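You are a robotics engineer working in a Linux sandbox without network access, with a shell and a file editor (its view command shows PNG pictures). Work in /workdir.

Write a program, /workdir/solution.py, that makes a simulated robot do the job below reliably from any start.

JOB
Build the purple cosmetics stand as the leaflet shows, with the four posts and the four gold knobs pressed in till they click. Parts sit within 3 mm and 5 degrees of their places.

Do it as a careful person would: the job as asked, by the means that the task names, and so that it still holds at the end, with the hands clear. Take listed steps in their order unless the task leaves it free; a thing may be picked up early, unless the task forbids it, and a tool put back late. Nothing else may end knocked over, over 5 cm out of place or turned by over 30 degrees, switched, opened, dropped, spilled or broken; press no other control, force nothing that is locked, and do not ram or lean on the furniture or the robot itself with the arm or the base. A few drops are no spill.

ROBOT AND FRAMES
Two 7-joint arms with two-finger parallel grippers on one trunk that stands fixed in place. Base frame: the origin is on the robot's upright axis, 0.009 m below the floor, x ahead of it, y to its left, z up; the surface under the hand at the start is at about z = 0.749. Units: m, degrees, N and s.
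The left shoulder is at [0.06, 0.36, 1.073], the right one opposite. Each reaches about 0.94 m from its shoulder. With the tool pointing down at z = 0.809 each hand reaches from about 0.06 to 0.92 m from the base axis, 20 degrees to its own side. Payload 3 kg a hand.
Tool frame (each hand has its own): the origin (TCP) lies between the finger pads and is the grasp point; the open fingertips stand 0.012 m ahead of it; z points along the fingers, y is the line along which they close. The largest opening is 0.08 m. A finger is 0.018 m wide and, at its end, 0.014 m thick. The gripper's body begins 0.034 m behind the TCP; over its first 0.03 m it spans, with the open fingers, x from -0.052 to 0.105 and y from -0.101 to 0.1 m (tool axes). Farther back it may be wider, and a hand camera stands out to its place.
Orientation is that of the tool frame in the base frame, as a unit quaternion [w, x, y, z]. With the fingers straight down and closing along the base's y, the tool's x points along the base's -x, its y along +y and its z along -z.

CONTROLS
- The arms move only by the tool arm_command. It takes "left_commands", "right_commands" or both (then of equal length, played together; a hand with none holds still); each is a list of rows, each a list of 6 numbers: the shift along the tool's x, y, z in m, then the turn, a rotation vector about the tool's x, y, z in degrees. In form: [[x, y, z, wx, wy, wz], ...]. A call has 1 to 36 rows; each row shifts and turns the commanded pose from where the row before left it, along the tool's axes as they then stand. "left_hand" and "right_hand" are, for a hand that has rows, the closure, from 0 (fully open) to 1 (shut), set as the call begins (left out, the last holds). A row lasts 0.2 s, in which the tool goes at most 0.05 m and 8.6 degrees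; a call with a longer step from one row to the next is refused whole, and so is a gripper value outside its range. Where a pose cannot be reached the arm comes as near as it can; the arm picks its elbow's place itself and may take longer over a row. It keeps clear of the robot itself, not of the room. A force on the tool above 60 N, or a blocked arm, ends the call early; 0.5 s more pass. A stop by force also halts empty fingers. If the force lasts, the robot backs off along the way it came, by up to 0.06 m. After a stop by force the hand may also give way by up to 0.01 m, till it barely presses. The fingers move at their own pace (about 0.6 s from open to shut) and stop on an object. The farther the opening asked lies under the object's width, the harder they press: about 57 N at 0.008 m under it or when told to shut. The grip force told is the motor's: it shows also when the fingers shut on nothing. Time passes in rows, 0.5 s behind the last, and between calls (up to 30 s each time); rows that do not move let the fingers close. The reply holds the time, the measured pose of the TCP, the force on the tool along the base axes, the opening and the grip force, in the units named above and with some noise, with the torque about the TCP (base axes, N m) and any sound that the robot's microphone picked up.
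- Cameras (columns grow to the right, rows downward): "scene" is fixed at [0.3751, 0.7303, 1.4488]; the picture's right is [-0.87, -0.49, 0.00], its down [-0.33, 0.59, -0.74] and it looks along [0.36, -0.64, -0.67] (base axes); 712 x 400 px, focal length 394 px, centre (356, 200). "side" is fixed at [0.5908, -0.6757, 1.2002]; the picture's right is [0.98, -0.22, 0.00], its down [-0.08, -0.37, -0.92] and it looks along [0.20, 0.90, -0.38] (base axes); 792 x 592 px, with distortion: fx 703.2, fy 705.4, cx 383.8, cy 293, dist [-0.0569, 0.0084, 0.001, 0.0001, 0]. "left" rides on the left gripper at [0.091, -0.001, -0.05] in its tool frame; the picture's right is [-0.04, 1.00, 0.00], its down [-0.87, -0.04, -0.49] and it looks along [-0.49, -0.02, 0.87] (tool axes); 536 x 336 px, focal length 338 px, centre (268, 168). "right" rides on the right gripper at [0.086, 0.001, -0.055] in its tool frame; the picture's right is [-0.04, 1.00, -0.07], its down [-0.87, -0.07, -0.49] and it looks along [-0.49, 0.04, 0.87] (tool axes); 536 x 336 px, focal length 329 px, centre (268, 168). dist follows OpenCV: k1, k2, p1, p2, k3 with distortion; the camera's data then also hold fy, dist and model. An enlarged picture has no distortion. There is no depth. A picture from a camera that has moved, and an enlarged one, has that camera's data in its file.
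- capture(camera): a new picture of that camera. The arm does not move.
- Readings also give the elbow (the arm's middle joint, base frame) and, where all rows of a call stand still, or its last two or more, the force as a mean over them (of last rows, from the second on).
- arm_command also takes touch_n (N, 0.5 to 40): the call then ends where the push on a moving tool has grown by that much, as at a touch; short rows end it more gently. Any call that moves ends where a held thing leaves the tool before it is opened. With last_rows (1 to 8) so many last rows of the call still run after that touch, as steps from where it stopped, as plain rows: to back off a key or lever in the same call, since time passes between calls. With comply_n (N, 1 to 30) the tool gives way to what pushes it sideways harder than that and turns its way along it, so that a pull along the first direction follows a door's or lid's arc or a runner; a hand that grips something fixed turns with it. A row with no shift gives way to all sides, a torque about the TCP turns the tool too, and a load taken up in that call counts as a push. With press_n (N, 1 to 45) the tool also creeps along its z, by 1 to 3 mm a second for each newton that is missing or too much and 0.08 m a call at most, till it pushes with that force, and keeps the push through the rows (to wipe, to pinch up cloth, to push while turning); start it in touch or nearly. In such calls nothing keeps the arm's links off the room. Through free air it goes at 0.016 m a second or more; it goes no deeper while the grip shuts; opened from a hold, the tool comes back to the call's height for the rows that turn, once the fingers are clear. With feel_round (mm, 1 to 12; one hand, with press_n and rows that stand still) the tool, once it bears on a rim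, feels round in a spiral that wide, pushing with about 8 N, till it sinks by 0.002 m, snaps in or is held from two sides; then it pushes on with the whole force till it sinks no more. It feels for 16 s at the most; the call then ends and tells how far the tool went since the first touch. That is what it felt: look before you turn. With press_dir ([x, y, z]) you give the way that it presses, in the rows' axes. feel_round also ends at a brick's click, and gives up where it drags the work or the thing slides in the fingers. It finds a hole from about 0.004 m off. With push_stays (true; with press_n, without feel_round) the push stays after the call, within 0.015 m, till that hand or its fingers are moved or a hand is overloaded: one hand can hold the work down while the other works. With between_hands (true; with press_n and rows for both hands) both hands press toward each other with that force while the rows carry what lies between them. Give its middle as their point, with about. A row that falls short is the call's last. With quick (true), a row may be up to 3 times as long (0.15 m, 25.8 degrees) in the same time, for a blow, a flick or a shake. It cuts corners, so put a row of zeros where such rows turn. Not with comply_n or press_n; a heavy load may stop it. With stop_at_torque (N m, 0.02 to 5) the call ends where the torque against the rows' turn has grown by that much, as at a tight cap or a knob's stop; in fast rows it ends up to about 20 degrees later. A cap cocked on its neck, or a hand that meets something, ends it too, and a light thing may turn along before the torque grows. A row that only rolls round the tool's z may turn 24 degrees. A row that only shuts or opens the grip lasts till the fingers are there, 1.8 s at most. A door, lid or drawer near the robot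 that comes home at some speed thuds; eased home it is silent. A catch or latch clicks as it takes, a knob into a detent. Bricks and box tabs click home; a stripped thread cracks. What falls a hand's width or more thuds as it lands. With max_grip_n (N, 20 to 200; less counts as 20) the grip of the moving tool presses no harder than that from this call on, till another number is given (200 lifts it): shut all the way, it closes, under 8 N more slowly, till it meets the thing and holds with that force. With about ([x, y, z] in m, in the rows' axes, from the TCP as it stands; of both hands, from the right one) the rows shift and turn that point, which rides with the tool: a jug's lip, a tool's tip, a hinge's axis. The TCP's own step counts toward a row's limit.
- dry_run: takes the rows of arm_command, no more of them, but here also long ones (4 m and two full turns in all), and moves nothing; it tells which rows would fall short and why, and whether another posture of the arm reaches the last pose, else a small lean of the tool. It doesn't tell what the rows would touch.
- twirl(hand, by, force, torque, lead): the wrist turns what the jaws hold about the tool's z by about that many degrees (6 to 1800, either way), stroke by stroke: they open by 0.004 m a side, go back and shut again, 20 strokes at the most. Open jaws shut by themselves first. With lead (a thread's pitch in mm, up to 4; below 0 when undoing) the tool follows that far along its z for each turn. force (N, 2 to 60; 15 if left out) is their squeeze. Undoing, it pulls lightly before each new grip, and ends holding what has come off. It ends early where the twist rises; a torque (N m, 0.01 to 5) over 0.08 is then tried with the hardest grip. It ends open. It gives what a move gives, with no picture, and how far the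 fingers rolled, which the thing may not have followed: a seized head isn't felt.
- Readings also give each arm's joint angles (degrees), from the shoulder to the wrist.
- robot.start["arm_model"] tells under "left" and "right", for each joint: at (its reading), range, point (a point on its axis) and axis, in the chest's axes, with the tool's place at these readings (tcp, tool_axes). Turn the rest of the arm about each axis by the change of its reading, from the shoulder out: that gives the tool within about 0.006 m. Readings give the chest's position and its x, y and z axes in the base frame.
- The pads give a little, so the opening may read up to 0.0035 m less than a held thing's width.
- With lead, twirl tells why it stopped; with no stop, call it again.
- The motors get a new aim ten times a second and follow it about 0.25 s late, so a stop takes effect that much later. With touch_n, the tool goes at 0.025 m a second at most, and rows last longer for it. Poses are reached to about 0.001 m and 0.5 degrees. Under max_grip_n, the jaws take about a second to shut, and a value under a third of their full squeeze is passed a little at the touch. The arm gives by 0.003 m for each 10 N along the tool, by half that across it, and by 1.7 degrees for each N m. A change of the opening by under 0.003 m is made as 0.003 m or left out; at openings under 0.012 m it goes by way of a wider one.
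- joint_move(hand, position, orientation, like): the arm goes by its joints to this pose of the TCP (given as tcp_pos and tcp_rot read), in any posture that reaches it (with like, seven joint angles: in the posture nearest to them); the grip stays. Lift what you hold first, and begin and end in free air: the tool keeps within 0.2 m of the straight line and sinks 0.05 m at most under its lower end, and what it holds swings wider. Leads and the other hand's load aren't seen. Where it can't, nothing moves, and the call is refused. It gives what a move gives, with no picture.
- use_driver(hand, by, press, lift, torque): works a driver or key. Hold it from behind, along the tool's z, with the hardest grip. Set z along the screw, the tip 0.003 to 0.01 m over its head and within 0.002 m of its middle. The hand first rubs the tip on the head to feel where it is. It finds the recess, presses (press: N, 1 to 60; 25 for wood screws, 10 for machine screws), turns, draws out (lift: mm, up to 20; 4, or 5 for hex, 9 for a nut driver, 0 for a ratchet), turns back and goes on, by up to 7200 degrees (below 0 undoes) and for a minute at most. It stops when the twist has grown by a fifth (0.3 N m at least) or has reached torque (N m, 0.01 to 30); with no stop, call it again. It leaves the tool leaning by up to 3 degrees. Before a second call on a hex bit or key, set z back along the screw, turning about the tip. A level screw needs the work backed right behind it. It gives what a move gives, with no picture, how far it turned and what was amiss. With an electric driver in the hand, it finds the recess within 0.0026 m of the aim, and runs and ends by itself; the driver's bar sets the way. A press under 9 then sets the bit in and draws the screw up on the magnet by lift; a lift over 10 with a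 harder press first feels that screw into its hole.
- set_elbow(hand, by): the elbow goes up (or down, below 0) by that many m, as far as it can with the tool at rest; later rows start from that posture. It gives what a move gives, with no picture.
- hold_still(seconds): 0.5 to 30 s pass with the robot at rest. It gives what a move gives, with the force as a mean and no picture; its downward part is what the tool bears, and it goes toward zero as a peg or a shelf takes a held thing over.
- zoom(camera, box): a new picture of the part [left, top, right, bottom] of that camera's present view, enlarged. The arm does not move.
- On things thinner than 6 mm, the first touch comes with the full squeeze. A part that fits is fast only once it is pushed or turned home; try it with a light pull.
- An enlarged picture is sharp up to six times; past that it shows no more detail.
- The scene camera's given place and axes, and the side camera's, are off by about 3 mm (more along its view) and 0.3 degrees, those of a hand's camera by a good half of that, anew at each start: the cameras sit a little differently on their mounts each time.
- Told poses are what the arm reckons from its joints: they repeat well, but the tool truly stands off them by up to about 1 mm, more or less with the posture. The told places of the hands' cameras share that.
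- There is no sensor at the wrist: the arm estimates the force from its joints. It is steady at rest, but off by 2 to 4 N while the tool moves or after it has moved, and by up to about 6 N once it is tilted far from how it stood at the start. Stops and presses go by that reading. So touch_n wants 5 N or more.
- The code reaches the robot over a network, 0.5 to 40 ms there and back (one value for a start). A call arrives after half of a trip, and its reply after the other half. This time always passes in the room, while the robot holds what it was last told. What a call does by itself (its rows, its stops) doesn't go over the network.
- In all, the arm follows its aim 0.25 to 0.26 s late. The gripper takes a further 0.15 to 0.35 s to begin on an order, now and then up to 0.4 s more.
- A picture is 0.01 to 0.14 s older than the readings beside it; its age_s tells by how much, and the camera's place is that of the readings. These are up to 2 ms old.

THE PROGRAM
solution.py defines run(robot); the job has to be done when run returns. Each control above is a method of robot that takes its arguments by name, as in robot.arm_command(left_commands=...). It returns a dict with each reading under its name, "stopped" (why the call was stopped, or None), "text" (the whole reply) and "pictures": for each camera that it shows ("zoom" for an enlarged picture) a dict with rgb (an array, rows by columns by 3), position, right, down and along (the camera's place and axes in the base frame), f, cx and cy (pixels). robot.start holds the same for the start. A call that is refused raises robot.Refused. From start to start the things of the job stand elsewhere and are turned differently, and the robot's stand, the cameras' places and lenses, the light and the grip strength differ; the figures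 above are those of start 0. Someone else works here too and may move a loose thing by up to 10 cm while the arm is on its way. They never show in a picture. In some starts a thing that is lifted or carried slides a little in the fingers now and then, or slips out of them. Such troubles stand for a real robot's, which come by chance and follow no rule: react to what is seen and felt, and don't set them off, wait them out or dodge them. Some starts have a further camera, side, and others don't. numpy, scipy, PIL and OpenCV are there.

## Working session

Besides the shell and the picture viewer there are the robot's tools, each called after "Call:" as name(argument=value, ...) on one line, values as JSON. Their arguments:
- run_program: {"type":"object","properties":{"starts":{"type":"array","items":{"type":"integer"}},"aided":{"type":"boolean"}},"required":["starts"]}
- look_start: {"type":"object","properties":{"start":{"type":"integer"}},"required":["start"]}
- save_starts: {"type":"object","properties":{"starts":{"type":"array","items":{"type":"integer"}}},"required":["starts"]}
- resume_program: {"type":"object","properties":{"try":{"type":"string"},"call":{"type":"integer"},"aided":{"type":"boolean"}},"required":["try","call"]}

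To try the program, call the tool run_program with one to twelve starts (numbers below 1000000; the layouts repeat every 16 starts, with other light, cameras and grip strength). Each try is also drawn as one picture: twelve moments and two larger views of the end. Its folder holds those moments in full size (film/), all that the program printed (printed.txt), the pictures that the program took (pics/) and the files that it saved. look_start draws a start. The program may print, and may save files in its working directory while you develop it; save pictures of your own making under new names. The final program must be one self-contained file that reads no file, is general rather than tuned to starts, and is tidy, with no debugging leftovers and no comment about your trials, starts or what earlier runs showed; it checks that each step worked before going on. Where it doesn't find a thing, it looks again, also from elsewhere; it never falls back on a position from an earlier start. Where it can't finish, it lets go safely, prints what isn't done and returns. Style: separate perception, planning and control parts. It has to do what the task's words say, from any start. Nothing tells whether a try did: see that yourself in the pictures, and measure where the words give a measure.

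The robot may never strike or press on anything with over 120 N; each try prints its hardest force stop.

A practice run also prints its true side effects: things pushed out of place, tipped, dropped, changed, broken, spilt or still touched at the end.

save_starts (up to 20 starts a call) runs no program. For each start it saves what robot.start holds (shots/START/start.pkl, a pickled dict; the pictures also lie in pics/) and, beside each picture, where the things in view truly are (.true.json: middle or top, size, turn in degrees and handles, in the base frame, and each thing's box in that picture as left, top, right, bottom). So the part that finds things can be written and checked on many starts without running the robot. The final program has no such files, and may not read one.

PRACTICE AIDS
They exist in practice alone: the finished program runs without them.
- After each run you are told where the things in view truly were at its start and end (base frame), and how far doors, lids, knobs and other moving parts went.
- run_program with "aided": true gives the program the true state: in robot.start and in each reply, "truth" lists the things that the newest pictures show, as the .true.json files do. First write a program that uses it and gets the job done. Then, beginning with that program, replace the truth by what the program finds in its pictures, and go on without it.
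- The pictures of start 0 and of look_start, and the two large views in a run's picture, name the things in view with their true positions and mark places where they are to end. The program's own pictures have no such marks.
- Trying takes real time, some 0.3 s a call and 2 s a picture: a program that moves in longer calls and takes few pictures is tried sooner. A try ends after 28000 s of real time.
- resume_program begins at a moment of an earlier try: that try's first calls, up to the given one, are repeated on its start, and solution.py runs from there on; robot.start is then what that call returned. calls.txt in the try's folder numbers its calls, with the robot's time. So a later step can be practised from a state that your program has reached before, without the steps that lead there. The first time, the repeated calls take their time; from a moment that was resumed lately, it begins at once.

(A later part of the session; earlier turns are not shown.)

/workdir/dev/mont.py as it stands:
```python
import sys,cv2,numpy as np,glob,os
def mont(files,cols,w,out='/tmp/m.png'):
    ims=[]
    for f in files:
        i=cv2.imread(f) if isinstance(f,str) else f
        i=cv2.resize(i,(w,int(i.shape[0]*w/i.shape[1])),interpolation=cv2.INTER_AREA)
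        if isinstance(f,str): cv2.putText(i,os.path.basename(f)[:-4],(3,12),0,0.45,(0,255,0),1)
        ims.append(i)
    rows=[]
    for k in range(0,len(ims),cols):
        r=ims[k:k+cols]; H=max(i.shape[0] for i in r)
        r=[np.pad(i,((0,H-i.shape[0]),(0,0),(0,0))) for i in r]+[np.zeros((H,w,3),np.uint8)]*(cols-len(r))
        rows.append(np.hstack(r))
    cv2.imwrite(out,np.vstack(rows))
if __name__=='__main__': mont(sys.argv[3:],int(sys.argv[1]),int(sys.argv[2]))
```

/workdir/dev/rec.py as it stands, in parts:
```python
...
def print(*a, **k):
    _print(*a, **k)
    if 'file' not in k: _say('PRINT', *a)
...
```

```bash
cd /workdir; cat src/b_fit.py; cat src/f_control.py
```

```text
# ======================================================================================================
# Perception: pictures, and fitting a model to their edges
# ======================================================================================================

def ramp(value, low, high):
    return np.clip((value - low) / (high - low), 0, 1)


def sample(image, pixels):
    flat = pixels.reshape(-1, 2).astype(np.float32)
    rows = np.pad(flat, ((0, -len(flat) % 512 or 512), (0, 0))).reshape(-1, 512, 2)
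    values = cv2.remap(image, rows, None, cv2.INTER_LINEAR, borderMode=cv2.BORDER_REPLICATE)
    return values.reshape((-1,) + image.shape[2:])[:len(flat)].reshape(pixels.shape[:-1] + image.shape[2:])


def slopes(image):
    return [cv2.Sobel(image, cv2.CV_32F, *order, scale=1 / 8) for order in ((1, 0), (0, 1))]


@dataclass(eq=False)
class View:
    """A picture with its camera (x right, y down, z along), and the robot's parts that may hide things in it."""
    source: str
    rgb: np.ndarray
    pose: np.ndarray
    f: float
    middle: np.ndarray
    screens: list = field(default_factory=list)
    cast: tuple = (0.14, 0.29)      # the hue that this camera gives to the board; at first, that of pale wood
    maps: dict = field(default_factory=dict)

    @property
    def eye(self):
        return origin(self.pose)

    def project(self, points):
        q = (points - self.eye) @ self.pose[:3, :3]
        return self.middle + self.f * q[..., :2] / np.maximum(q[..., 2:], 1e-4)

    def pixel_size(self, points):
        return np.maximum((points - self.eye) @ self.pose[:3, 2], 0.03) / self.f

    def frames(self, pixels, border=3):
        return np.all((pixels > border) & (pixels < np.array(self.rgb.shape[1::-1]) - 1 - border), -1)

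    def shows(self, points, others=()):
        """Which points are in the picture and hidden neither by the robot nor by the other bodies."""
        seen = self.frames(self.project(points))
        for bodies, slack in ((self.screens, -2 * MM), (others, -0.3 * MM)):
            for body in bodies:
                seen[seen] = ~body.blocks(self.eye, points[seen], slack)
        return seen

    def kept(self, key, make):
        if key not in self.maps:
            self.maps[key] = make()
        return self.maps[key]

    def unscreened(self):
        """1 for the pixels that look past the robot's hands, else 0."""
        def make():
            mask = np.ones(self.rgb.shape[:2], np.float32)
            points = np.concatenate([body.skin for body in self.screens])
            points = points[self.frames(self.project(points), -20)]
            for (u, v), size in zip(self.project(points), self.pixel_size(points)):
                cv2.circle(mask, (int(u), int(v)), int(0.006 / size) + 1, 0, cv2.FILLED)
            return mask
        return self.kept("unscreened", make)

    def blurred(self, sigma):
        return self.kept(sigma, lambda: cv2.GaussianBlur(self.rgb.astype(np.float32), (0, 0), sigma))

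    def tones(self):
        """Per pixel, how much redder and yellower than the board it is, and how bright; all as logarithms."""
        r, g, b = np.moveaxis(np.log(self.blurred(0.8) + 6), -1, 0)
        return np.dstack([r - g - self.cast[0], g - b - self.cast[1], g]).astype(np.float32)

    def likeness(self, colour):
        """How much each pixel has this colour, 0 to about 1."""
        def make():
            red, yellow, bright = np.moveaxis(self.tones(), -1, 0)
            if colour == "purple":
                return ramp(yellow, -0.36, -0.52) * ramp(red, -0.16, -0.06)
            if colour == "white":
                return ramp(abs(yellow + 0.22), 0.19, 0.08) * ramp(abs(red + 0.08), 0.17, 0.08) * ramp(bright, 3.8, 4.2)
            if colour == "gold":
                return 4 * np.maximum(yellow - 0.8 * red, 0) * np.exp(1.3 * (bright - np.percentile(bright, 90)))
            hue = ramp(abs(yellow), 0.17, 0.09) * ramp(abs(red), 0.11, 0.05)
            return hue * ramp(bright - np.percentile(bright * hue, 95), -0.55, -0.25)
        return self.kept((colour, self.cast), make)

    def edge_field(self, colour, sigma):
        """Per pixel: the edge direction as (cos 2a, sin 2a), and the way out of the colour; both fade with contrast."""
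        def make():
            image = self.blurred(sigma)
            gx, gy = [g * sigma / (image.mean(-1, keepdims=True) + 30) for g in slopes(image)]
            xx, yy, xy = [cv2.GaussianBlur(p.sum(-1), (0, 0), 0.7 * sigma) for p in (gx * gx, gy * gy, gx * gy)]
            total = xx + yy + 0.02 ** 2
            cx, cy = [-g * sigma for g in slopes(cv2.GaussianBlur(self.likeness(colour), (0, 0), sigma))]
            size = np.hypot(cx, cy) + 0.15
            return np.dstack([(xx - yy) / total, 2 * xy / total, cx / size, cy / size]).astype(np.float32)
        return self.kept((colour, self.cast, sigma), make)


def octave(pixels):
    """The blur, out of a few, that suits a detail of so many pixels."""
    return float(0.8 * 1.5 ** np.clip(np.round(np.log(pixels / 0.8) / np.log(1.5)), 0, 7))


@dataclass
class Outline:
    """The edges of a body that a view should show."""
    view: View
    local: np.ndarray      # points on the body
    normal: np.ndarray     # across the edge in the picture; outward where it is the body's outline
    outer: np.ndarray      # whether it is
    found: np.ndarray = None      # the pixel where an edge was found
    strength: np.ndarray = None   # how clear that edge is, 0 to 1


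def outline(body, view, others=(), gap=4):
    """The visible edges, a point about every gap pixels. The trays' rounded walls count only from afar."""
    size = view.pixel_size(body.centre)
    eye = body.local(view.eye)
    local, tangent = body.shape.edges(eye, max(gap * size, 0.7 * MM), gap * size > 3.5 * MM)
    seen = view.frames(view.project(body.at(local)))
    local, tangent = local[seen], tangent[seen]
    lifted = local + 2.5 * MM * unit(eye - local)
    seen = ~body.shape.blocks(eye, lifted) & view.shows(body.at(lifted), others)
    sunk = body.shape.distance(local) < -1.2 * MM
    seen &= sunk | ~body.shape.blocks(eye, local)
    local, tangent = local[seen], tangent[seen]
    across = unit(np.cross(local - eye, tangent)) * max(1.5 * size, 0.6 * MM)
    ahead, behind = [body.shape.blocks(eye, eye + 3 * (local + s * across - eye), 0) for s in (1, -1)]
    across[ahead] *= -1
    normal = unit(view.project(body.at(local + tangent * MM)) - view.project(body.at(local)))[:, ::-1] * (1, -1)
    side = np.sum(normal * (view.project(body.at(local + across)) - view.project(body.at(local))), -1)
    return Outline(view, local, normal * np.sign(side)[:, None], ahead != behind)


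def search(body, views, offsets, step, others=()):
    """Tries the body at all offsets, which lie step apart. Returns it at the best, and how well it matches there."""
    total, count = np.zeros(len(offsets)), 20
    for view in views:
        pixels = step / view.pixel_size(body.centre)
        edge = outline(body, view, others, gap=max(3, 1.3 * pixels))
        nx, ny = edge.normal.T
        wanted = np.stack([nx * nx - ny * ny, 2 * nx * ny, nx * edge.outer, ny * edge.outer], -1)
        wanted[~edge.outer] *= 0.6
        pixel = view.project(body.at(edge.local) + offsets[:, None])
        seen = sample(view.edge_field(body.shape.colour, octave(0.5 * pixels)), pixel)
        total += np.einsum("onk,nk,on->o", seen, wanted, view.frames(pixel))
        count += len(nx)
    return body.moved(shift(offsets[total.argmax()])), total.max() / count


def trace(body, view, reach, others=()):
    """Looks across each edge of the body, reach to either side, for the edge in the picture."""
    edge = outline(body, view, others)
    points = body.at(edge.local)
    pixel = view.project(points)
    half = max(2.5, reach / view.pixel_size(points.mean(0) if len(points) else body.centre))
    sigma, step = octave(half / 7), half / 8
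    across = pixel[:, None] + (np.arange(-12, 13) * step)[:, None] * edge.normal[:, None]
    along = edge.normal[:, None, ::-1] * (1, -1) * 1.2 * sigma
    before, on, after = [sample(view.blurred(sigma), across + k * along) for k in (-1, 0, 1)]
    level = on.mean((1, 2))[:, None] + 30
    slope = norm(np.gradient(before + on + after, axis=1)) / 3 / step * sigma / level
    sideways = norm(after - before) / 2.4 / level
    clear = slope ** 2 / (slope ** 2 + 4 * sideways ** 2 + 0.012 ** 2)
    like = sample(view.likeness(body.shape.colour), across)
    leaves = np.clip(like[:, :-6] - like[:, 6:], -1, 1) * edge.outer[:, None]
    peak = (slope[:, 3:-3] >= slope[:, 2:-4]) & (slope[:, 3:-3] > slope[:, 4:-2])
    merit = peak * (np.sqrt(slope) * clear)[:, 3:-3] * np.exp(leaves - (np.arange(-9, 10) / 7) ** 2)
    i, k = np.arange(len(pixel)), merit.argmax(1) + 3
    a, b, c = slope[i, k - 1], slope[i, k], slope[i, k + 1]
    offset = (k - 12 + np.clip((c - a) / np.maximum(4 * b - 2 * a - 2 * c, 1e-9), -0.5, 0.5)) * step
    edge.found = pixel + offset[:, None] * edge.normal
    edge.strength = clear[i, k] * peak.any(1)
    return edge


def misfit(body, edge):
    """How far (m) each found edge lies from the model's, the way a point must go to close that, and pixel sizes."""
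    view, points = edge.view, body.at(edge.local)
    pixel, size = view.project(points), view.pixel_size(points)
    depthwise = -np.sum(edge.normal * (pixel - view.middle), -1) / view.f
    way = np.column_stack([edge.normal, depthwise]) @ view.pose[:3, :3].T
    return np.sum(edge.normal * (edge.found - pixel), -1) * size, way, size


def freedom(level=0.01, height=0.01, tilt=20 * DEG, yaw=20 * DEG, scale=1e-6):
    """How far a fit may be expected to shift, turn and resize a body."""
    return np.array([level, level, height, tilt, tilt, yaw, scale])


# How far a camera may be off in its own axes: anew with each posture of the arm, and for good on its mount.
POSTURE_DOUBT = np.repeat([0.6 * MM, 0.08 * DEG], 3)
MOUNT_DOUBT = np.array([2 * MM, 2 * MM, 4 * MM, 0.2 * DEG, 0.2 * DEG, 0.2 * DEG])


def adjusted(body, change):
    grown = replace(body, scale=body.scale * (1 + change[6]))
    return grown.moved(shift(change[:3]) @ about(body.centre, turn(change[3:6])) @ shift(body.centre - grown.centre))


def small_motion(change):
    return shift(change[:3]) @ turn(change[3:])


@dataclass
class Fit:
    body: Body
    edges: list
    camera_errors: np.ndarray

    @property
    def views(self):
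        return [edge.view for edge in self.edges]

    @cached_property
    def agreement(self):
        """Per view and edge point, whether the picture has a clear edge just there."""
        result = []
        for edge in self.edges:
            error, _, size = misfit(self.body, edge)
            result.append(edge.strength * (np.abs(error) < np.maximum(0.9 * size, 0.35 * MM)))
        return result

    @property
    def quality(self):
        """The share of the expected edges that are there; the outline counts double."""
        weights = [1 + edge.outer for edge in self.edges]
        return sum(a @ w for a, w in zip(self.agreement, weights)) / (sum(w.sum() for w in weights) + 10)


def equations(body, edges):
    """The edges' misfits, how they change with the body and with each camera, their pixel sizes and strengths."""
    parts = []
    for k, edge in enumerate(edges):
        error, way, size = misfit(body, edge)
        points, axes = body.at(edge.local), edge.view.pose[:3, :3]
        lever = points - body.centre
        rates = np.zeros((len(points), 7 + 6 * len(edges)))
        rates[:, :7] = np.column_stack([way, np.cross(lever, way), np.sum(lever * way, -1)])
        rates[:, 7 + 6 * k:13 + 6 * k] = -np.hstack([way @ axes, np.cross(points - edge.view.eye, way) @ axes])
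        parts.append((error, rates, size, edge.strength))
    return [np.concatenate(column) for column in zip(*parts)]


def refine(body, views, free, reach=0.003, others=(), doubt=POSTURE_DOUBT, mount_doubt=np.zeros(6)):
    """Draws the body, and the cameras within their doubt, onto the edges, looking in ever narrower bands."""
    same_camera = [[a.source == b.source for a in views] for b in views]
    spread = np.kron(np.eye(len(views)), np.diag(doubt ** 2)) + np.kron(same_camera, np.diag(mount_doubt ** 2))
    prior = np.linalg.inv(block_diag(np.diag(free ** 2), spread))
    change, fitted, placed = np.zeros(len(prior)), body, views
    for band in np.geomspace(reach, 0.6 * MM, 5):
        edges = [trace(fitted, view, band, others) for view in placed]
        error, rates, size, strength = equations(fitted, edges)
        step = np.zeros_like(change)
        for tolerance in (0.8, 0.5, 0.3, 0.2, 0.2):
            left = (error - rates @ step) / np.maximum(tolerance * band, 0.6 * size)
            weight = strength / (1 + left ** 2) ** 2 / (size + 0.5 * MM) ** 2
            step = np.linalg.solve(rates.T * weight @ rates + prior, rates.T @ (weight * error) - prior @ change)
        change = change + step
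        fitted, camera_errors = adjusted(body, change[:7]), change[7:].reshape(-1, 6)
        placed = [replace(view, pose=view.pose @ small_motion(off)) for view, off in zip(views, camera_errors)]
    return Fit(fitted, [replace(edge, view=view) for edge, view in zip(edges, placed)], camera_errors)


# ======================================================================================================
# Control
# ======================================================================================================

FULL_OPENING = 0.08
STILL = [0.0] * 6
TOUCH_N = 9


class Setback(Exception):
    """A step did not go as planned."""


class Link:
    """Calls the robot, keeps its newest readings and counts the clicks heard; a pop is a click undone."""

    def __init__(self, robot):
        self.robot, self.readings, self.clicks = robot, dict(robot.start), 0

    def call(self, name, **arguments):
        try:
            reply = getattr(self.robot, name)(**arguments)
        except self.robot.Refused as refusal:
            raise Setback(f"{name} was refused: {refusal}") from None
        self.readings.update(reply)
        heard = str(reply.get("heard"))
        self.clicks += heard.count("snap") + heard.count("click") - heard.count("pop")
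        return reply


def camera_pose(picture):
    pose = shift(picture["position"])
    pose[:3, :3] = Rotation.from_matrix(np.transpose([picture[k] for k in ("right", "down", "along")])).as_matrix()
    return pose


class Arm:
    """One arm with its gripper and its camera."""

    def __init__(self, link, side):
        self.link, self.side = link, side
        chest = shift(link.readings["chest position"])
        chest[:3, :3] = np.transpose(link.readings["chest axes"])
        self.kinematics = Kinematics(link.readings["arm_model"][side], chest, self.pose)
        self.mount_error, self.cast = np.eye(4), View.cast
        self.lens = self.view_from(link.call("capture", camera=side)["pictures"][side])
        self.told_mount = inverse(self.pose) @ self.lens.pose
        self.load = None        # the body held, in the tool frame

    def reading(self, name):
        return np.array(self.link.readings[f"{self.side}_{name}"])

    @property
    def pose(self):
        pose = shift(self.reading("tcp_pos"))
        pose[:3, :3] = Rotation.from_quat(np.roll(self.reading("tcp_rot"), -1)).as_matrix()
        return pose

    @property
    def opening(self):
        return float(self.reading("gripper_width"))

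    @property
    def mount(self):
        return self.told_mount @ self.mount_error

    @property
    def envelope(self):
        return self.kinematics.envelope(self.pose[None])[0]

    # -- pictures

    def view_from(self, picture):
        return View(self.side, picture["rgb"], camera_pose(picture) @ self.mount_error, picture["f"],
                    np.array([picture["cx"], picture["cy"]]) - 0.5, cast=self.cast)

    def sight(self, pose):
        """What the camera would cover with the tool at this pose."""
        return replace(self.lens, pose=pose @ self.mount, screens=[fingers(pose, self.opening)])

    def picture(self, focus=None):
        """A new view: all that the camera covers, or enlarged to the focus points."""
        sight = self.sight(self.pose)
        if focus is None:
            picture = self.link.call("capture", camera=self.side)["pictures"][self.side]
        else:
            size = np.array(sight.rgb.shape[1::-1])
            pixels = np.clip(sight.project(focus), 0, size)
            half = size / 2 * np.clip(np.max(np.ptp(pixels, axis=0) / size), 1 / 6, 1)
            middle = np.clip((pixels.min(0) + pixels.max(0)) / 2, half, size - half)
            box = np.rint([middle - half, middle + half]).astype(int).ravel().tolist()
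            picture = self.link.call("zoom", camera=self.side, box=box)["pictures"]["zoom"]
        return replace(self.view_from(picture), screens=sight.screens)

    # -- moves

    def command(self, rows, **options):
        """Plays rows. Returns why they were stopped, or None."""
        rows = np.asarray(rows, float).tolist()
        stopped = self.link.call("arm_command", **{f"{self.side}_commands": rows}, **options)["stopped"]
        self.check_load(stopped)
        return stopped

    def check_load(self, stopped):
        if self.load and (f"({self.side} hand): the held thing left" in str(stopped) or self.opening < 1.5 * MM):
            name, self.load = self.load.shape.name, None
            raise Setback(f"the {name} slipped out of the {self.side} hand")

    def play(self, poses, still=0, **options):
        """Goes through the poses, one to a row. Returns why it stopped short, or None."""
        steps = inverse(np.concatenate([[self.pose], poses[:-1]])) @ poses
        rows = np.hstack([origin(steps), np.degrees(rotvec(steps))]).tolist() + [STILL] * still
        for first in range(0, len(rows), 36):
            stopped = self.command(rows[first:first + 36], **options)
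            if stopped:
                return stopped
        return None

    def follow(self, *legs, pace=0.03, **options):
        """Goes along legs of ways (see tool_pose), easing into and out of each. pace: metres to a row."""
        ways = []
        for leg in map(np.array, legs):
            steps = np.diff(leg, axis=0)
            rows = np.cumsum([0, *np.maximum(norm(steps[:, :3]) / pace,
                                             (norm(steps[:, 3:6]) + np.abs(steps[:, 6])) / (5.5 * DEG))])
            share = np.linspace(0, 1, int(rows[-1]) + 3)[1:]
            done = rows[-1] * share ** 2 * (3 - 2 * share)
            ways.append(np.column_stack([np.interp(done, rows, column) for column in leg.T]))
        return self.play(tool_pose(np.concatenate(ways)), **options)

    def glide(self, goal, **options):
        return self.follow(self.kinematics.way(np.array([self.pose, goal])), **options)

    def off(self, goal):
        return pose_gap(self.pose, goal)

    def settle(self, goal, within=0.7 * MM):
        for _ in range(3):
            if within < self.off(goal) < 0.012:
                self.play(goal[None], still=1)
        if self.off(goal) > max(4 * MM, within):
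            raise Setback(f"the {self.side} hand did not get where it was sent")

    def take_posture(self, joints):
        self.link.call("joint_move", hand=self.side, position=self.reading("tcp_pos").tolist(),
                       orientation=self.reading("tcp_rot").tolist(), like=np.degrees(joints).tolist())

    def open_to(self, opening):
        self.load = None
        for _ in range(3):
            self.command([STILL], **{f"{self.side}_hand": float(np.clip(1 - opening / FULL_OPENING, 0, 1))})
            if abs(self.opening - opening) < 0.0035:
                return
        raise Setback(f"the {self.side} hand's fingers do not go where they are sent")

    def grip(self):
        """Shuts gently, then firmly."""
        for force, rows in ((20, 1), (200, 3)):
            self.command([STILL] * rows, max_grip_n=force, **{f"{self.side}_hand": 1.0})

    def force(self):
        """The mean force on the tool at rest."""
        self.command([STILL] * 2)
        return self.reading("mean force")

    # -- moves into touch

    def height_over(self, pose):
        return origin(self.pose)[2] - origin(pose)[2]

    def lower(self, goal):
        """Goes straight down to the goal, or till something is touched. Returns the height that is left."""
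        self.settle(shift(self.height_over(goal) * Z) @ goal)
        if self.height_over(goal) > 0.07 and not self.glide(shift(0.045 * Z) @ goal, pace=0.01, touch_n=TOUCH_N):
            self.settle(shift(0.045 * Z) @ goal)
        self.glide(goal, pace=0.003, touch_n=TOUCH_N)
        return self.height_over(goal)

    def feel_for_hole(self):
        down = (self.pose[:3, :3].T @ -Z).tolist()
        self.command([STILL] * 3, press_n=10, press_dir=down, feel_round=5)

    def press(self, unloaded, limit, floor):
        """Pushes straight down, ever harder, till a click, the force limit or the floor height; then lets up.

        The arm gives under the load, so each step also takes back how far the tool has strayed.
        """
        start, clicks = self.pose, self.link.clicks
        commanded, push = start, 0
        for _ in range(30):
            if self.link.clicks > clicks or push > limit or origin(self.pose)[2] < floor:
                break
            aim = shift((self.height_over(start) - (0.003 if push < limit - 8 else 0.002)) * Z) @ start
            commanded = commanded @ inverse(self.pose) @ aim
            if self.play(aim[None], still=2):
                commanded = self.pose
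                break
            push = (self.reading("mean force") - unloaded)[2]
        self.glide(self.pose @ inverse(commanded) @ self.pose, pace=0.01)
```

```bash
cd /workdir; for f in /tmp/dk.txt /tmp/dp.txt; do echo $f; wc -l $f; grep -v -i ' ok' $f | head; done; cat dev/rec.py; cat dev/ev.py; cat dev/lg.sh; cat dev/mk.sh
```

```text
/tmp/dk.txt
33 /tmp/dk.txt
31 k FAIL 14s t90 gap0 board[-62, -17] r0.72 nudgeS/l0/20mm <no hand can take a knob as it lies>
/tmp/dp.txt
30 /tmp/dp.txt
6 p FAIL 5s t90 gap1 board[47, 105] r0.80 nudgeS/l0/40mm nudgeP/l0/23mm <no hand can take a post as it lies>


# ---------------------------------------------------------------- development recorder
import pickle as _pk, time as _tm, traceback as _tb
np.set_printoptions(precision=4, suppress=True, linewidth=200)
_LOG = open('log.txt', 'w'); _EV = []; _DEPTH = [0]; _B = []; _N = [0]; _PIC = {}
DROPS = globals().get('DROPS', {})
def _say(*a):
    print('%4d %6.1f' % (_N[0], _B[0].link.readings['t'] if _B else 0), '  ' * _DEPTH[0], *a, file=_LOG, flush=True)
def _desc(x):
    if isinstance(x, Fit): return 'Fit(q%.2f n%s %s)' % (x.quality, [len(e.local) for e in x.edges], _desc(x.body))
    if isinstance(x, Body): return '%s@%s t%.1f a%.1f' % (x.shape.name, (x.centre * 1000).round(1).tolist(), x.tilt / DEG, bearing(x.axis if x.shape.round else x.pose[:3, 0]) / DEG)
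    if isinstance(x, Arm): return x.side
    if isinstance(x, Drag): return 'Drag(%s op%.0f %s by %s)' % (x.arm.side, x.opening * 1000, _desc(x.start), (x.move * 1000).round().tolist())
    if isinstance(x, Transfer): return 'Transfer(c%.2f %s %s hold%s pitch%.0f op%.0f grasp %s goal %s seat %s)' % (x.cost, x.arm.side, _desc(x.part), (origin(x.hold.pose) * 1000).round(1).tolist(), lean_of(x.hold.pose) / DEG, x.hold.opening * 1000, _desc(x.grasp), (origin(x.goal.pose) * 1000).round().tolist(), x.goal.seat)
    if isinstance(x, Scene): return 'Scene(%s seated%s home%s\n' % (_desc(x.bottom), sorted(x.seated), sorted(x.home)) + ''.join(' ' * 24 + _desc(b) + '\n' for b in x.loose) + ' ' * 24 + ')'
    if isinstance(x, np.ndarray) and x.shape == (4, 4): return 'P%s l%.1f y%.1f' % ((origin(x) * 1000).round(1).tolist(), lean_of(x) / DEG, bearing(-x[:3, 0]) / DEG)
    if isinstance(x, list) and x and isinstance(x[0], Body) and x[0].shape is not RINGS and len(x) < 9 and x[0].shape.round: return ' '.join(str((b.centre * 1000).round().astype(int).tolist()) for b in x)
    if isinstance(x, (float, np.floating)): return '%.4f' % x
    if isinstance(x, (int, bool, str, np.bool_)) or x is None: return str(x)
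    return ''
def _pack(x):
    if isinstance(x, View):
        if id(x.rgb) not in _PIC: _PIC[id(x.rgb)] = (len(_PIC), x.rgb); cv2.imwrite('v%03d.png' % (len(_PIC) - 1), x.rgb[..., ::-1])
        return ('View', x.source, _PIC[id(x.rgb)][0], x.pose, x.f, x.middle, _pack(x.screens), x.cast)
    if isinstance(x, Shape): return ('Shape', x.name, round(x.boxes[1, 1, 0] * 2000) if x.name in ('hand', 'fingers') else 0)
    if isinstance(x, Body): return ('Body', _pack(x.shape), x.pose, x.scale)
    if isinstance(x, Scene): return ('Scene', _pack(x.board), _pack(x.bottom), _pack(x.loose), set(x.seated), set(x.home))
    if isinstance(x, Goal): return ('Goal', x.pose, x.cost, x.seat)
    if isinstance(x, Arm): return ('Arm', x.side, x.pose, x.opening, _pack(x.load), x.mount)
    if isinstance(x, (list, tuple)): return [_pack(y) for y in x]
    return x
def _wrap(owner, name, keep=False, enter=False):
    f = owner[name] if isinstance(owner, dict) else getattr(owner, name)
    def g(*a, **k):
        tag = name
        if keep: _EV.append((name, _pack(a), {n: _pack(v) for n, v in k.items()})); tag = '#%d %s' % (len(_EV) - 1, name)
        args = ' '.join(filter(None, [_desc(x) for x in a if not isinstance(x, Scene)]))
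        if enter: _say(tag, args)
        _DEPTH[0] += 1; t0 = _tm.process_time()
        try: r = f(*a, **k)
        finally: _DEPTH[0] -= 1
        if not enter: _say(tag, args, '->', _desc(r), '(%.1fs)' % (_tm.process_time() - t0))
        elif _desc(r) not in ('', 'None'): _say('  ->', _desc(r))
        return r
    owner.__setitem__(name, g) if isinstance(owner, dict) else setattr(owner, name, g)
for _n in 'find_stand standing_posts fallen_posts likely_knobs track fit_in_hand fit_closely fit_on_seat plan_transfer plan_relay plan_drag building_sites find_board'.split():
    if _n in globals(): _wrap(globals(), _n, keep=True)
for _n in 'survey inspect fetch deliver set_down line_up insert check_seat press_home prepare_site drag put_aside let_go stand_clear'.split():
    if hasattr(Builder, _n): _wrap(Builder, _n, enter=True)
_wrap(Builder, 'travel'); _wrap(Arm, 'lower'); _wrap(Arm, 'press', enter=True); _wrap(Arm, 'feel_for_hole')
_refine = refine
def refine(*a, **k):
    import sys
    if sys._getframe(1).f_code.co_name not in ('check_seat', 'get_bearings', 'calibrate'): return _refine(*a, **k)
    _EV.append(('refine', _pack(a), {n: _pack(v) for n, v in k.items()})); r = _refine(*a, **k)
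    _say('#%d refine' % (len(_EV) - 1), _desc(r), 'off', ((r.body.centre - a[0].centre) * 1000).round(1), 'scale %.4f' % r.body.scale); return r
_call = Link.call
def _logged(self, name, **k):
    _N[0] += 1
    r = _call(self, name, **k)
    side = k.get('hand') or ('left' if 'left_commands' in k else 'right')
    extra = {a: (b[:70] if isinstance(b, str) else b) for a, b in r.items() if b is not None and (a in ('stopped', 'heard') or 'reach' in a or 'went' in a or 'clear' in a)}
    caller = [f.name for f in _tb.extract_stack()]
    if extra or 'press' in caller or 'max_grip_n' in k or name in ('set_elbow', 'joint_move'):
        R = self.readings
        _say('.', name, side, R[side + '_tcp_pos'], 'F', r.get(side + '_mean force', R[side + '_wrist_force']), 'w', R[side + '_gripper_width'], R[side + '_grasp_force'], R[side + '_joint angles'] if name != 'arm_command' else '', extra or '')
    return r
Link.call = _logged
_travel = Builder.travel; _COUNT = Counter()
def _dropping(self, arm, goal, *a, **k):
    if arm.load and id(self.transfer) not in _COUNT:
        _COUNT[id(self.transfer)] = self.transfer; name = arm.load.shape.name; _COUNT[name] += 1
        share = DROPS.get((name, _COUNT[name]))
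        if share is not None:
            w = arm.kinematics.way(np.array([arm.pose, goal]))
            _travel(self, arm, tool_pose(w[0] + share * (w[1] - w[0]))); _say('TEST DROP')
            arm.command([STILL] * 3, **{arm.side + '_hand': 0.5}); arm.grip()
    return _travel(self, arm, goal, *a, **k)
Builder.travel = _dropping
_print = print
def print(*a, **k):
    _print(*a, **k)
    if 'file' not in k: _say('PRINT', *a)
def _resumed(robot):
    d = _pk.loads(RESUME); now = dict(robot.start); robot.start = {**d['start'], **now}
    b = Builder(robot)
    def un(x):
        if isinstance(x, tuple) and x[0] == 'Body': return Body(next(v for v in globals().values() if isinstance(v, Shape) and v.name == x[1][1]), x[2], x[3])
        return [un(y) for y in x] if isinstance(x, list) else x
    for arm, packed in zip(b.arms, d['arms']):
        R = b.link.readings; b.link.readings = d['start']
        chest = shift(R['chest position']); chest[:3, :3] = np.transpose(R['chest axes'])
        arm.kinematics = Kinematics(R['arm_model'][arm.side], chest, arm.pose); b.link.readings = R
        arm.mount_error = inverse(arm.told_mount) @ packed[5]; arm.cast = d['casts'][arm.side]
    robot.start = d['start']
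    b.scene = Scene(*[un(y) for y in d['scene'][1:]]); b.in_doubt = False; b.site_ready = True
    b.link.clicks = len(b.scene.home - {TOP_SEAT}); b.clicked = set(b.scene.home); b.confirmed = [p for p in b.scene.loose if p.shape is KNOB]
    exec(d['code'], globals(), {'b': b})
    return b
def run(robot):
    try:
        _B.append(_resumed(robot) if 'RESUME' in globals() else Builder(robot)); _B[0].build()
    finally:
        _pk.dump(dict(events=_EV, start={k: v for k, v in robot.start.items() if k != 'pictures'}), open('events.pkl', 'wb'))
        _say('cpu', _tm.process_time())
# unpack recorded events
from lib import *
import lib
class FakeLink:
    def __init__(s,start): s.readings=dict(start)
class Run:
    def __init__(s,run):
        c=[d for d in sorted(glob.glob('/workdir/runs/*')) if os.path.basename(d)==run or os.path.basename(d).endswith('start'+run)]
        s.dir=c[-1]; d=pickle.load(open(s.dir+'/events.pkl','rb')); s.events=d['events']; s.start=d['start']; s.pics={}; s.maps={}
    def un(s,x,memo):
        if isinstance(x,tuple) and x and isinstance(x[0],str):
            k=x[0]
            if k=='View':
                if x[2] not in s.pics: s.pics[x[2]]=np.ascontiguousarray(cv2.imread(s.dir+'/v%03d.png'%x[2])[...,::-1])
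                v=View(x[1],s.pics[x[2]],x[3],x[4],x[5],s.un(x[6],{}),x[7]); v.no=x[2]; return v
            if k=='Shape':
                if x[1] in('hand','fingers'): return hand_shape(x[2],x[1]=='hand')
                return next(v for v in S.__dict__.values() if isinstance(v,Shape) and v.name==x[1])
            if k=='Body':
                key=(x[1][1],x[2].tobytes())
                if key not in memo: memo[key]=Body(s.un(x[1],memo),x[2],x[3])
                return memo[key]
            if k=='Scene': return Scene(*[s.un(y,memo) for y in x[1:]])
            if k=='Goal': return Goal(*x[1:])
            if k=='Arm':
                a=Arm.__new__(Arm); a.side=x[1]; a.link=FakeLink(s.start)
                chest=shift(s.start['chest position']); chest[:3,:3]=np.transpose(s.start['chest axes'])
                a.kinematics=Kinematics(s.start['arm_model'][a.side],chest,a.pose)
                R=a.link.readings; R[a.side+'_tcp_pos']=origin(x[2]); R[a.side+'_tcp_rot']=np.roll(Rotation.from_matrix(x[2][:3,:3]).as_quat(),1); R[a.side+'_gripper_width']=x[3]
                a.load=s.un(x[4],memo); a.told_mount=x[5]; a.mount_error=np.eye(4); a.cast=View.cast
                a.lens=View(a.side,np.zeros((336,536,3),np.uint8),np.eye(4),335.,np.array([267.5,167.5])); return a
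        if isinstance(x,list): return [s.un(y,memo) for y in x]
        return x
    def __getitem__(s,n):
        name,a,k=s.events[n]; memo={}
        return s.un(a,memo)
    def kw(s,n): return {a:s.un(b,{}) for a,b in s.events[n][2].items()}
    def call(s,n): return getattr(S,s.events[n][0])(*s[n],**s.kw(n))
#!/bin/bash
# lg.sh run from to [grep-pattern]
d=$(ls -d /workdir/runs/* | grep -E "(/$1|start$1)$" | tail -1)
awk -v a=${2:-0} -v b=${3:-9999} '{ if ($1 ~ /^[0-9]+$/) n=$1; if (n>=a && n<=b) print }' $d/log.txt | grep -E "${4:-.}" | sed -E 's/ \([0-9.]+s\)//; s/ -> True//; s/, /,/g; s/  +/ /g; s/\.0\b//g; s/ t0 a0//g; s/right/R/g; s/left/L/g; s/\{.[RL] hand out of reach[^}]*\}/OOR/' | cut -c1-${W:-200}
#!/bin/bash
cd /workdir; (cat src/*.py; if [ -n "$1" ]; then echo "DROPS = $1"; fi; cat dev/rec.py) > solution.py; python dev/lint.py && cd /tmp && python /workdir/solution.py && wc -l /workdir/src/*.py | tail -1; date
```

```bash
cd /workdir; python - <<'E'
import json,glob
for d in sorted(glob.glob('shots/*'))[:40]:
    fs=glob.glob(d+'/**/*scene.true.json',recursive=True)
    if not fs: continue
    t=json.load(open(fs[0]))
    if d.endswith('/0'): print(str(t)[:1200])
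    L=t if isinstance(t,list) else t.get('things',t)
    print(d,[(x['name'][:12],x.get('size')) for x in L if 'board' in x['name'] or 'shelf' in x['name'] or 'tray' in x['name']][:3])
E
for r in runs/0{23,24,25,26,27,28,29,30}_*; do [ -f $r/log.txt ] && echo $r $(grep -m1 -E 'refine.*scale' $r/log.txt | grep -o 'scale.*') $(grep -E 'refine.*scale' $r/log.txt | tail -1 | grep -o 'scale.*'); done
```

```text
{'time_s': 0.0, 'things': [{'name': 'bottom shelf', 'centre': [0.747, 0.086, 0.778], 'size': [0.203, 0.13, 0.031], 'yaw': 98.0, 'tilt': 0, 'foot_top_z': [0.762, 0.793], 'box': [315, 165, 391, 235]}, {'name': 'top shelf', 'centre': [0.662, 0.363, 0.776], 'size': [0.203, 0.129, 0.031], 'yaw': 146.0, 'tilt': 6, 'foot_top_z': [0.748, 0.804], 'box': [277, 240, 374, 353]}, {'name': 'stand post', 'centre': [0.767, -0.038, 0.833], 'size': [0.017, 0.017, 0.142], 'yaw': 163.0, 'tilt': 0, 'foot_top_z': [0.762, 0.904], 'box': [368, 129, 375, 174]}, {'name': 'stand post', 'centre': [0.843, -0.051, 0.833], 'size': [0.017, 0.017, 0.142], 'yaw': 30.0, 'tilt': 0, 'foot_top_z': [0.762, 0.904], 'box': [346, 119, 352, 161]}, {'name': 'stand post', 'centre': [0.784, -0.104, 0.833], 'size': [0.017, 0.017, 0.142], 'yaw': -14.0, 'tilt': 0, 'foot_top_z': [0.762, 0.904], 'box': [374, 115, 380, 160]}, {'name': 'stand post', 'centre': [0.856, -0.09, 0.833], 'size': [0.017, 0.017, 0.142], 'yaw': 120.0, 'tilt': 0, 'foot_top_z': [0.762, 0.904], 'box': [350, 111, 355, 155]}, {'name': 'post knob', 'centre': [0.775, -0.161, 0.774], 'size': [0.021, 0.021, 0.023], 'yaw': 152.0, 'tilt': 0, 'foot_top_z': [0.762, 0.785]
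shots/0 [('bottom shelf', [0.203, 0.13, 0.031]), ('top shelf', [0.203, 0.129, 0.031]), ('stand board', [0.527, 0.316, 0.025])]
shots/1 [('bottom shelf', [0.218, 0.14, 0.033]), ('top shelf', [0.218, 0.138, 0.033]), ('stand board', [0.565, 0.339, 0.027])]
shots/10 [('bottom shelf', [0.204, 0.131, 0.031]), ('top shelf', [0.204, 0.13, 0.031]), ('stand board', [0.53, 0.318, 0.025])]
shots/11 [('bottom shelf', [0.205, 0.132, 0.031]), ('top shelf', [0.205, 0.131, 0.031])]
shots/12 [('bottom shelf', [0.217, 0.139, 0.033]), ('top shelf', [0.217, 0.138, 0.033]), ('stand board', [0.564, 0.338, 0.027])]
shots/13 [('bottom shelf', [0.218, 0.14, 0.033]), ('top shelf', [0.218, 0.138, 0.033])]
shots/14 [('bottom shelf', [0.212, 0.136, 0.032]), ('top shelf', [0.212, 0.135, 0.032]), ('stand board', [0.549, 0.329, 0.026])]
shots/145 [('bottom shelf', [0.218, 0.14, 0.033]), ('top shelf', [0.218, 0.138, 0.033]), ('stand board', [0.565, 0.339, 0.027])]
shots/15 [('bottom shelf', [0.208, 0.133, 0.031]), ('top shelf', [0.208, 0.132, 0.031]), ('stand board', [0.539, 0.323, 0.025])]
shots/16 [('bottom shelf', [0.203, 0.13, 0.031]), ('top shelf', [0.203, 0.129, 0.031]), ('stand board', [0.527, 0.316, 0.025])]
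shots/161 [('bottom shelf', [0.218, 0.14, 0.033]), ('top shelf', [0.218, 0.138, 0.033]), ('stand board', [0.565, 0.339, 0.027])]
shots/17 [('bottom shelf', [0.218, 0.14, 0.033]), ('top shelf', [0.218, 0.138, 0.033]), ('stand board', [0.565, 0.339, 0.027])]
shots/177 [('bottom shelf', [0.218, 0.14, 0.033]), ('top shelf', [0.218, 0.138, 0.033]), ('stand board', [0.565, 0.339, 0.027])]
shots/18 [('bottom shelf', [0.199, 0.128, 0.03]), ('top shelf', [0.199, 0.127, 0.03]), ('stand board', [0.516, 0.31, 0.024])]
shots/19 [('bottom shelf', [0.218, 0.14, 0.033]), ('top shelf', [0.218, 0.138, 0.033]), ('stand board', [0.565, 0.339, 0.027])]
shots/193 [('bottom shelf', [0.218, 0.14, 0.033]), ('top shelf', [0.218, 0.138, 0.033]), ('stand board', [0.565, 0.339, 0.027])]
shots/2 [('bottom shelf', [0.199, 0.128, 0.03]), ('top shelf', [0.199, 0.127, 0.03]), ('stand board', [0.516, 0.31, 0.024])]
shots/20 [('bottom shelf', [0.2, 0.128, 0.03]), ('top shelf', [0.2, 0.127, 0.03]), ('stand board', [0.519, 0.311, 0.025])]
shots/209 [('bottom shelf', [0.218, 0.14, 0.033]), ('top shelf', [0.218, 0.138, 0.033]), ('stand board', [0.565, 0.339, 0.027])]
shots/21 [('bottom shelf', [0.219, 0.14, 0.033]), ('top shelf', [0.219, 0.139, 0.033])]
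shots/22 [('bottom shelf', [0.218, 0.14, 0.033]), ('top shelf', [0.218, 0.138, 0.033]), ('stand board', [0.565, 0.339, 0.027])]
shots/225 [('bottom shelf', [0.218, 0.14, 0.033]), ('top shelf', [0.218, 0.138, 0.033]), ('stand board', [0.565, 0.339, 0.027])]
shots/23 [('bottom shelf', [0.213, 0.136, 0.032]), ('top shelf', [0.213, 0.135, 0.032])]
shots/24 [('bottom shelf', [0.212, 0.136, 0.032]), ('top shelf', [0.212, 0.135, 0.032]), ('stand board', [0.551, 0.331, 0.026])]
shots/241 [('bottom shelf', [0.218, 0.14, 0.033]), ('top shelf', [0.218, 0.138, 0.033]), ('stand board', [0.565, 0.339, 0.027])]
shots/25 [('bottom shelf', [0.22, 0.141, 0.033]), ('top shelf', [0.22, 0.14, 0.033]), ('stand board', [0.571, 0.343, 0.027])]
shots/257 [('bottom shelf', [0.218, 0.14, 0.033]), ('top shelf', [0.218, 0.138, 0.033]), ('stand board', [0.565, 0.339, 0.027])]
shots/26 [('bottom shelf', [0.204, 0.131, 0.031]), ('top shelf', [0.204, 0.13, 0.031]), ('stand board', [0.53, 0.318, 0.025])]
shots/27 [('bottom shelf', [0.205, 0.132, 0.031]), ('top shelf', [0.205, 0.131, 0.031]), ('stand board', [0.533, 0.32, 0.025])]
shots/273 [('bottom shelf', [0.218, 0.14, 0.033]), ('top shelf', [0.218, 0.138, 0.033])]
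shots/28 [('bottom shelf', [0.217, 0.139, 0.033]), ('top shelf', [0.217, 0.138, 0.033]), ('stand board', [0.564, 0.338, 0.027])]
shots/289 [('bottom shelf', [0.218, 0.14, 0.033]), ('top shelf', [0.218, 0.138, 0.033]), ('stand board', [0.565, 0.339, 0.027])]
shots/29 [('bottom shelf', [0.218, 0.14, 0.033]), ('top shelf', [0.218, 0.138, 0.033]), ('stand board', [0.565, 0.339, 0.027])]
shots/3 [('bottom shelf', [0.218, 0.14, 0.033]), ('top shelf', [0.218, 0.138, 0.033]), ('stand board', [0.565, 0.339, 0.027])]
shots/30 [('bottom shelf', [0.212, 0.136, 0.032]), ('top shelf', [0.212, 0.135, 0.032]), ('stand board', [0.549, 0.329, 0.026])]
shots/305 [('bottom shelf', [0.218, 0.14, 0.033]), ('top shelf', [0.218, 0.138, 0.033]), ('stand board', [0.565, 0.339, 0.027])]
shots/31 [('bottom shelf', [0.208, 0.133, 0.031]), ('top shelf', [0.208, 0.132, 0.031]), ('stand board', [0.539, 0.323, 0.025])]
shots/321 [('bottom shelf', [0.218, 0.14, 0.033]), ('top shelf', [0.218, 0.138, 0.033]), ('stand board', [0.565, 0.339, 0.027])]
shots/33 [('bottom shelf', [0.218, 0.14, 0.033]), ('top shelf', [0.218, 0.138, 0.033]), ('stand board', [0.565, 0.339, 0.027])]
shots/36 [('bottom shelf', [0.2, 0.128, 0.03]), ('top shelf', [0.2, 0.127, 0.03]), ('stand board', [0.519, 0.311, 0.025])]
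runs/023_start0 scale 0.9544 scale 0.9548
runs/023_start1 scale 1.0275 scale 1.0274
runs/023_start3 scale 1.0259 scale 1.0260
runs/023_start4 scale 0.9434 scale 0.9422
runs/024_start1 scale 1.0274 scale 1.0274
runs/025_start1 scale 1.0274 scale 1.0274
runs/026_start2 scale 0.9373 scale 0.9367
runs/026_start4 scale 0.9449 scale 0.9437
runs/026_start5 scale 1.0322 scale 1.0317
runs/026_start6 scale 1.0255 scale 1.0253
runs/026_start7 scale 1.0023 scale 1.0023
runs/026_start8 scale 0.9982 scale 1.0002
runs/027_start10 scale 0.9629 scale 0.9636
runs/027_start11 scale 0.9696 scale 0.9701
runs/027_start13 scale 1.0277 scale 1.0274
runs/027_start14 scale 0.9969 scale 0.9965
runs/027_start15 scale 0.9779 scale 0.9770
runs/027_start7 scale 1.0020 scale 1.0019
runs/027_start9 scale 1.0387 scale 1.0376
runs/028_start2 scale 0.9371 scale 0.9366
runs/028_start5 scale 1.0323 scale 1.0317
runs/028_start7 scale 1.0012 scale 1.0015
runs/028_start8 scale 0.9986 scale 1.0001
runs/029_start10 scale 0.9641 scale 0.9643
runs/029_start11 scale 0.9681 scale 0.9693
runs/029_start12 scale 1.0241 scale 1.0262
runs/029_start3 scale 1.0261 scale 1.0263
runs/029_start6 scale 1.0268 scale 1.0261
runs/030_start113 scale 1.0252 scale 1.0247
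runs/030_start121 scale 1.0391 scale 1.0315
runs/030_start124 scale 1.0243 scale 1.0266
runs/030_start128 scale 0.9584 scale 0.9590
runs/030_start129 scale 1.0280 scale 1.0279
```

```bash
cd /workdir; W=220 dev/lg.sh 030_start121 0 70 'find_board|refine|track|find_stand' | head -12; cat dev/lib.py | head -60; cat dev/sf.py
```

```text
 10 16.5 #0 find_board 0.7632 1.0359 -> board@[722.7,-65.9,755.6] t0 a-92.4
 33 92.5 #1 refine Fit(q0.76 n[397,444,341,292,414,280,326,285,333,304,260,357] bottom shelf@[620.6,-102.2,775.8] t0.1 a175.5) off [ 0.7 0.2 -4. ] scale 1.0391
 33 92.5 #2 find_board 0.7592 1.0391 -> board@[722.6,-63,752.2] t0 a-92.4
 42 117 #4 track board@[722.6,-63,752.2] t0 a-92.4 -> Fit(q0.77 n[215,221,215,206] board@[723,-67.5,752.2] t0 a-92.4)
 42 117 #3 find_stand -> Scene(bottom shelf@[619.5,-102.3,775.9] t0 a175.5 seated[] home[]
 62 189.7 #13 track bottom shelf@[619.5,-102.3,775.9] t0 a175.5 -> Fit(q0.80 n[300] bottom shelf@[619.7,-101.6,775.9] t0 a175.6)
import glob,sys,types,pickle,os
import numpy as np, cv2
np.set_printoptions(precision=4,suppress=True,linewidth=200)
S=types.ModuleType('S'); sys.modules['S']=S
_src=''.join(open(f).read() for f in sorted(glob.glob('/workdir/src/[a-y]_*.py')))
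open('/tmp/S.py','w').write(_src)
exec(compile(_src,'/tmp/S.py','exec'),S.__dict__)
globals().update({k:v for k,v in S.__dict__.items() if not k.startswith('__')})
from mont import mont
def mkview(p,src='x'):
    T=np.eye(4); T[:3,:3]=Rotation.from_matrix(np.array([p['right'],p['down'],p['along']]).T).as_matrix(); T[:3,3]=p['position']
    return View(src,p['rgb'],T,p['f'],np.array([p['cx'],p['cy']])-.5)
def tcp(st,h):
    q=st[h+'_tcp_rot']; T=shift(st[h+'_tcp_pos']); T[:3,:3]=Rotation.from_quat([*q[1:],q[0]]).as_matrix(); return T
def dots(im,uv,col,k=1,r=12):
    for u in uv:
        if abs(u).max()<1e4: cv2.circle(im,(int(((u[0]+.5)*k-.5)*16),int(((u[1]+.5)*k-.5)*16)),r,col,-1,cv2.LINE_AA,4)
def overlay(v,bodies,k=1,others=()):
    im=cv2.resize(v.rgb[...,::-1],None,fx=k,fy=k,interpolation=cv2.INTER_CUBIC)
    for b in bodies:
        e=outline(b,v,others); uv=v.project(b.at(e.local)); dots(im,uv[e.outer],(0,255,0),k); dots(im,uv[~e.outer],(255,255,0),k)
    return im
def showfit(fit,k=1):
    out=[]
    for e,a in zip(fit.edges,fit.agreement):
        im=cv2.resize(e.view.rgb[...,::-1],None,fx=k,fy=k,interpolation=cv2.INTER_CUBIC); uv=e.view.project(fit.body.at(e.local))
        dots(im,uv[a>.4],(0,255,0),k); dots(im,uv[a<=.4],(0,0,255),k); out.append(im)
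    return out
def loaddata(run):
    d=pickle.load(open(f'/workdir/runs/{run}/data.pkl','rb')); T={}
    for s in d['shots']:
        s['view']=View(s['source'],cv2.imdecode(s['rgb'],1),s['pose'],s['f'],s['middle'],[fingers(s['tool'],s['opening']),hand(s['otool'],s['oopening'])])
        if s['tag']!='cal':
          for t in s['truth']:
            if not any(u['name']==t['name'] and norm(np.array(u['centre'])-t['centre'])<.01 for u in T.values()): T[len(T)]=t
    d['truth']=list(T.values()); return d
def tbody(t):
    sh={'bottom shelf':BOTTOM,'top shelf':TOP,'stand post':POST,'post knob':KNOB,'stand board':BOARD}[t['name']]
    sc={'stand post':t['size'][2]/.148,'post knob':t['size'][2]/.024,'stand board':t['size'][0]/.55}.get(t['name'],t['size'][0]/.212)
    return Body(sh,shift([*t['centre'][:2],t['foot_top_z'][0]])@turn(Z,t['yaw']*DEG),sc)
# show the fit of events: sf.py run n [n...]
from ev import *
r=Run(sys.argv[1]); ims=[]
for n in map(int,sys.argv[2:]):
    f=r.call(n); print(n,r.events[n][0],'q%.2f'%f.quality,f.body.centre,f.body.tilt/DEG,f.camera_errors[:,:3].ravel()*1000); ims+=showfit(f,2)
mont(ims,2 if len(ims)<=4 else 3,640 if len(ims)<=4 else 480)
```

```bash
cd /workdir; W=170 dev/lg.sh 030_start121 0 9999 | grep -A22 -m2 'press_home' | cut -c1-170; grep -n "def fingertip_pose" -A22 src/e_plan.py
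```

```text
 134 307.7 press_home 3
 136 310.8 travel R P[578,-14.5,970.6] l0 y75
 139 315.3 lower R P[578,-14.5,940.6] l0 y75 -> 0.0017
 139 315.3 press R 50 0.9356
 140 316.4 . arm_command R [0.5784,-0.0144,0.9423] F [-2.06,-1.96,9.67] w 0 35.3 
 141 317.5 . arm_command R [0.5786,-0.0142,0.9423] F [-2.86,-2.26,14.51] w 0 35.4 
 142 318.6 . arm_command R [0.5788,-0.0143,0.9421] F [-4.15,-2.33,20.36] w 0 35.6 
 143 319.7 . arm_command R [0.5789,-0.014,0.9421] F [-2.76,-1.04,26.84] w 0 35.5 
 144 320.8 . arm_command R [0.5788,-0.014,0.9421] F [-2.03,-1.41,31.99] w 0 35.5 
 145 321.9 . arm_command R [0.5788,-0.0143,0.9421] F [-1.36,-1.24,36.53] w 0 34.9 
 146 323 . arm_command R [0.5788,-0.0143,0.9421] F [-0.46,-1.29,41.46] w 0 35.4 
 147 324.1 . arm_command R [0.5787,-0.0144,0.9421] F [-0.7,-0.41,47.5] w 0 35.2 
 148 325.2 . arm_command R [0.5788,-0.0142,0.9421] F [-0.92,-1.54,50.78] w 0 35.3 
 149 326.6 . arm_command R [0.5789,-0.0146,0.9422] F [-0.5,-0.1,5.3] w 0 35.3 
 150 327.7 check_seat R 3
 152 327.7 #28 track bottom shelf@[670,-79.2,775.9] t0 a175.6 -> Fit(q0.67 n[60,99] bottom shelf@[670,-79.3,776.1] t0 a175.5)
 152 327.7 #29 refine Fit(q0.88 n[212,182] post@[578,-14.4,853.3] t0.1 a16.7) off [-0.1 0. 0.9] scale 1.0315
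 152 327.7 press_home 3
 154 330.4 travel R P[578.1,-14.4,970.6] l0 y75
 158 335.8 lower R P[578.1,-14.4,940.6] l0 y75 -> 0.0017
 158 335.8 press R 55 0.9356
 159 336.9 . arm_command R [0.5786,-0.0143,0.9423] F [-2.7,-1.25,10.31] w 0 35.3 
 160 338.1 . arm_command R [0.5787,-0.0142,0.9423] F [-1.74,-0.91,16.06] w 0 35.2 
 161 339.2 . arm_command R [0.5788,-0.0142,0.9422] F [-2.16,-0.94,21.26] w 0 35.4 
 162 340.3 . arm_command R [0.5791,-0.0138,0.9421] F [-2.33,-1.42,26.13] w 0 35.4 
 163 341.4 . arm_command R [0.5791,-0.0137,0.9421] F [-0.36,-1.29,32.19] w 0 35.6 
 164 342.5 . arm_command R [0.5791,-0.0138,0.9421] F [-0.86,-1.23,36.59] w 0 35.3 
 165 343.6 . arm_command R [0.5791,-0.0142,0.9421] F [-0.98,0.23,41.43] w 0 35.3 
 166 344.7 . arm_command R [0.5787,-0.0139,0.9421] F [0.84,-0.58,47.68] w 0 35.2 
 167 345.8 . arm_command R [0.5787,-0.0143,0.9421] F [1.74,1.37,50.53] w 0 35.4 
 168 346.9 . arm_command R [0.5787,-0.0142,0.942] F [0.36,0.11,54.83] w 0 35.5 
 169 348.2 . arm_command R [0.579,-0.0141,0.9422] F [-0.3,-0.4,5.2] w 0 35.4 
 170 349.4 check_seat R 3
 172 349.4 #30 track bottom shelf@[670,-79.3,775.9] t0 a175.5 -> Fit(q0.66 n[62,98] bottom shelf@[669.9,-79.5,776] t0 a175.5)
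 172 349.4 #31 refine Fit(q0.86 n[212,182] post@[578,-14.3,853.3] t0.1 a17.8) off [-0.1 0.2 0.9] scale 1.0315
 172 349.4 #32 plan_transfer post@[691.6,-240.5,835.7] -> Transfer(c0.00 R post@[691.6,-240.5,835.7] hold[0,0,127.8] pitch0 op27 grasp P[691.6,-240.5,887.2] l0 y52.5 goal
 172 349.4 fetch Transfer(c0.00 R post@[691.6,-240.5,835.7] hold[0,0,127.8] pitch0 op27 grasp P[691.6,-240.5,887.2] l0 y52.5 goal [762,-145,776] seat 1)
 174 354.5 travel R P[691.6,-240.5,947.2] l0 y52.5
 175 354.5 #33 track post@[691.6,-240.5,835.7] -> Fit(q0.87 n[242] post@[692.1,-240.2,835.7] t0 a34.5)
 176 356.1 travel R P[692.1,-240.2,887.2] l0 y52.5
418:def fingertip_pose(arms, scene, seat):
419-    """(Arm, tool pose) with the shut fingers' tip on top of the seat's part, or None."""
420-    top = scene.seat(seat).at(2 * SEATS[seat][0].middle)
421-    half_width, tip = FINGER[0][0] * MM, FINGER[0][4] * MM
422-    poses = np.array([shift(top) @ turn(Z, yaw * DEG) @ turn(Y, pitch * DEG) @ DOWN
423-                      @ shift([half_width * np.sign(pitch), 0, -tip])
424-                      for yaw in range(0, 360, 15) for pitch in (0, -15, 15, -30, 30)])
425-    costs = np.array([pose_costs(arm.kinematics, poses, 0, terrain_of(scene, seat)) + lean_of(poses) for arm in arms])
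426-    which, k = np.unravel_index(costs.argmin(), costs.shape)
427-    return (arms[which], poses[k]) if np.isfinite(costs.min()) else None
```

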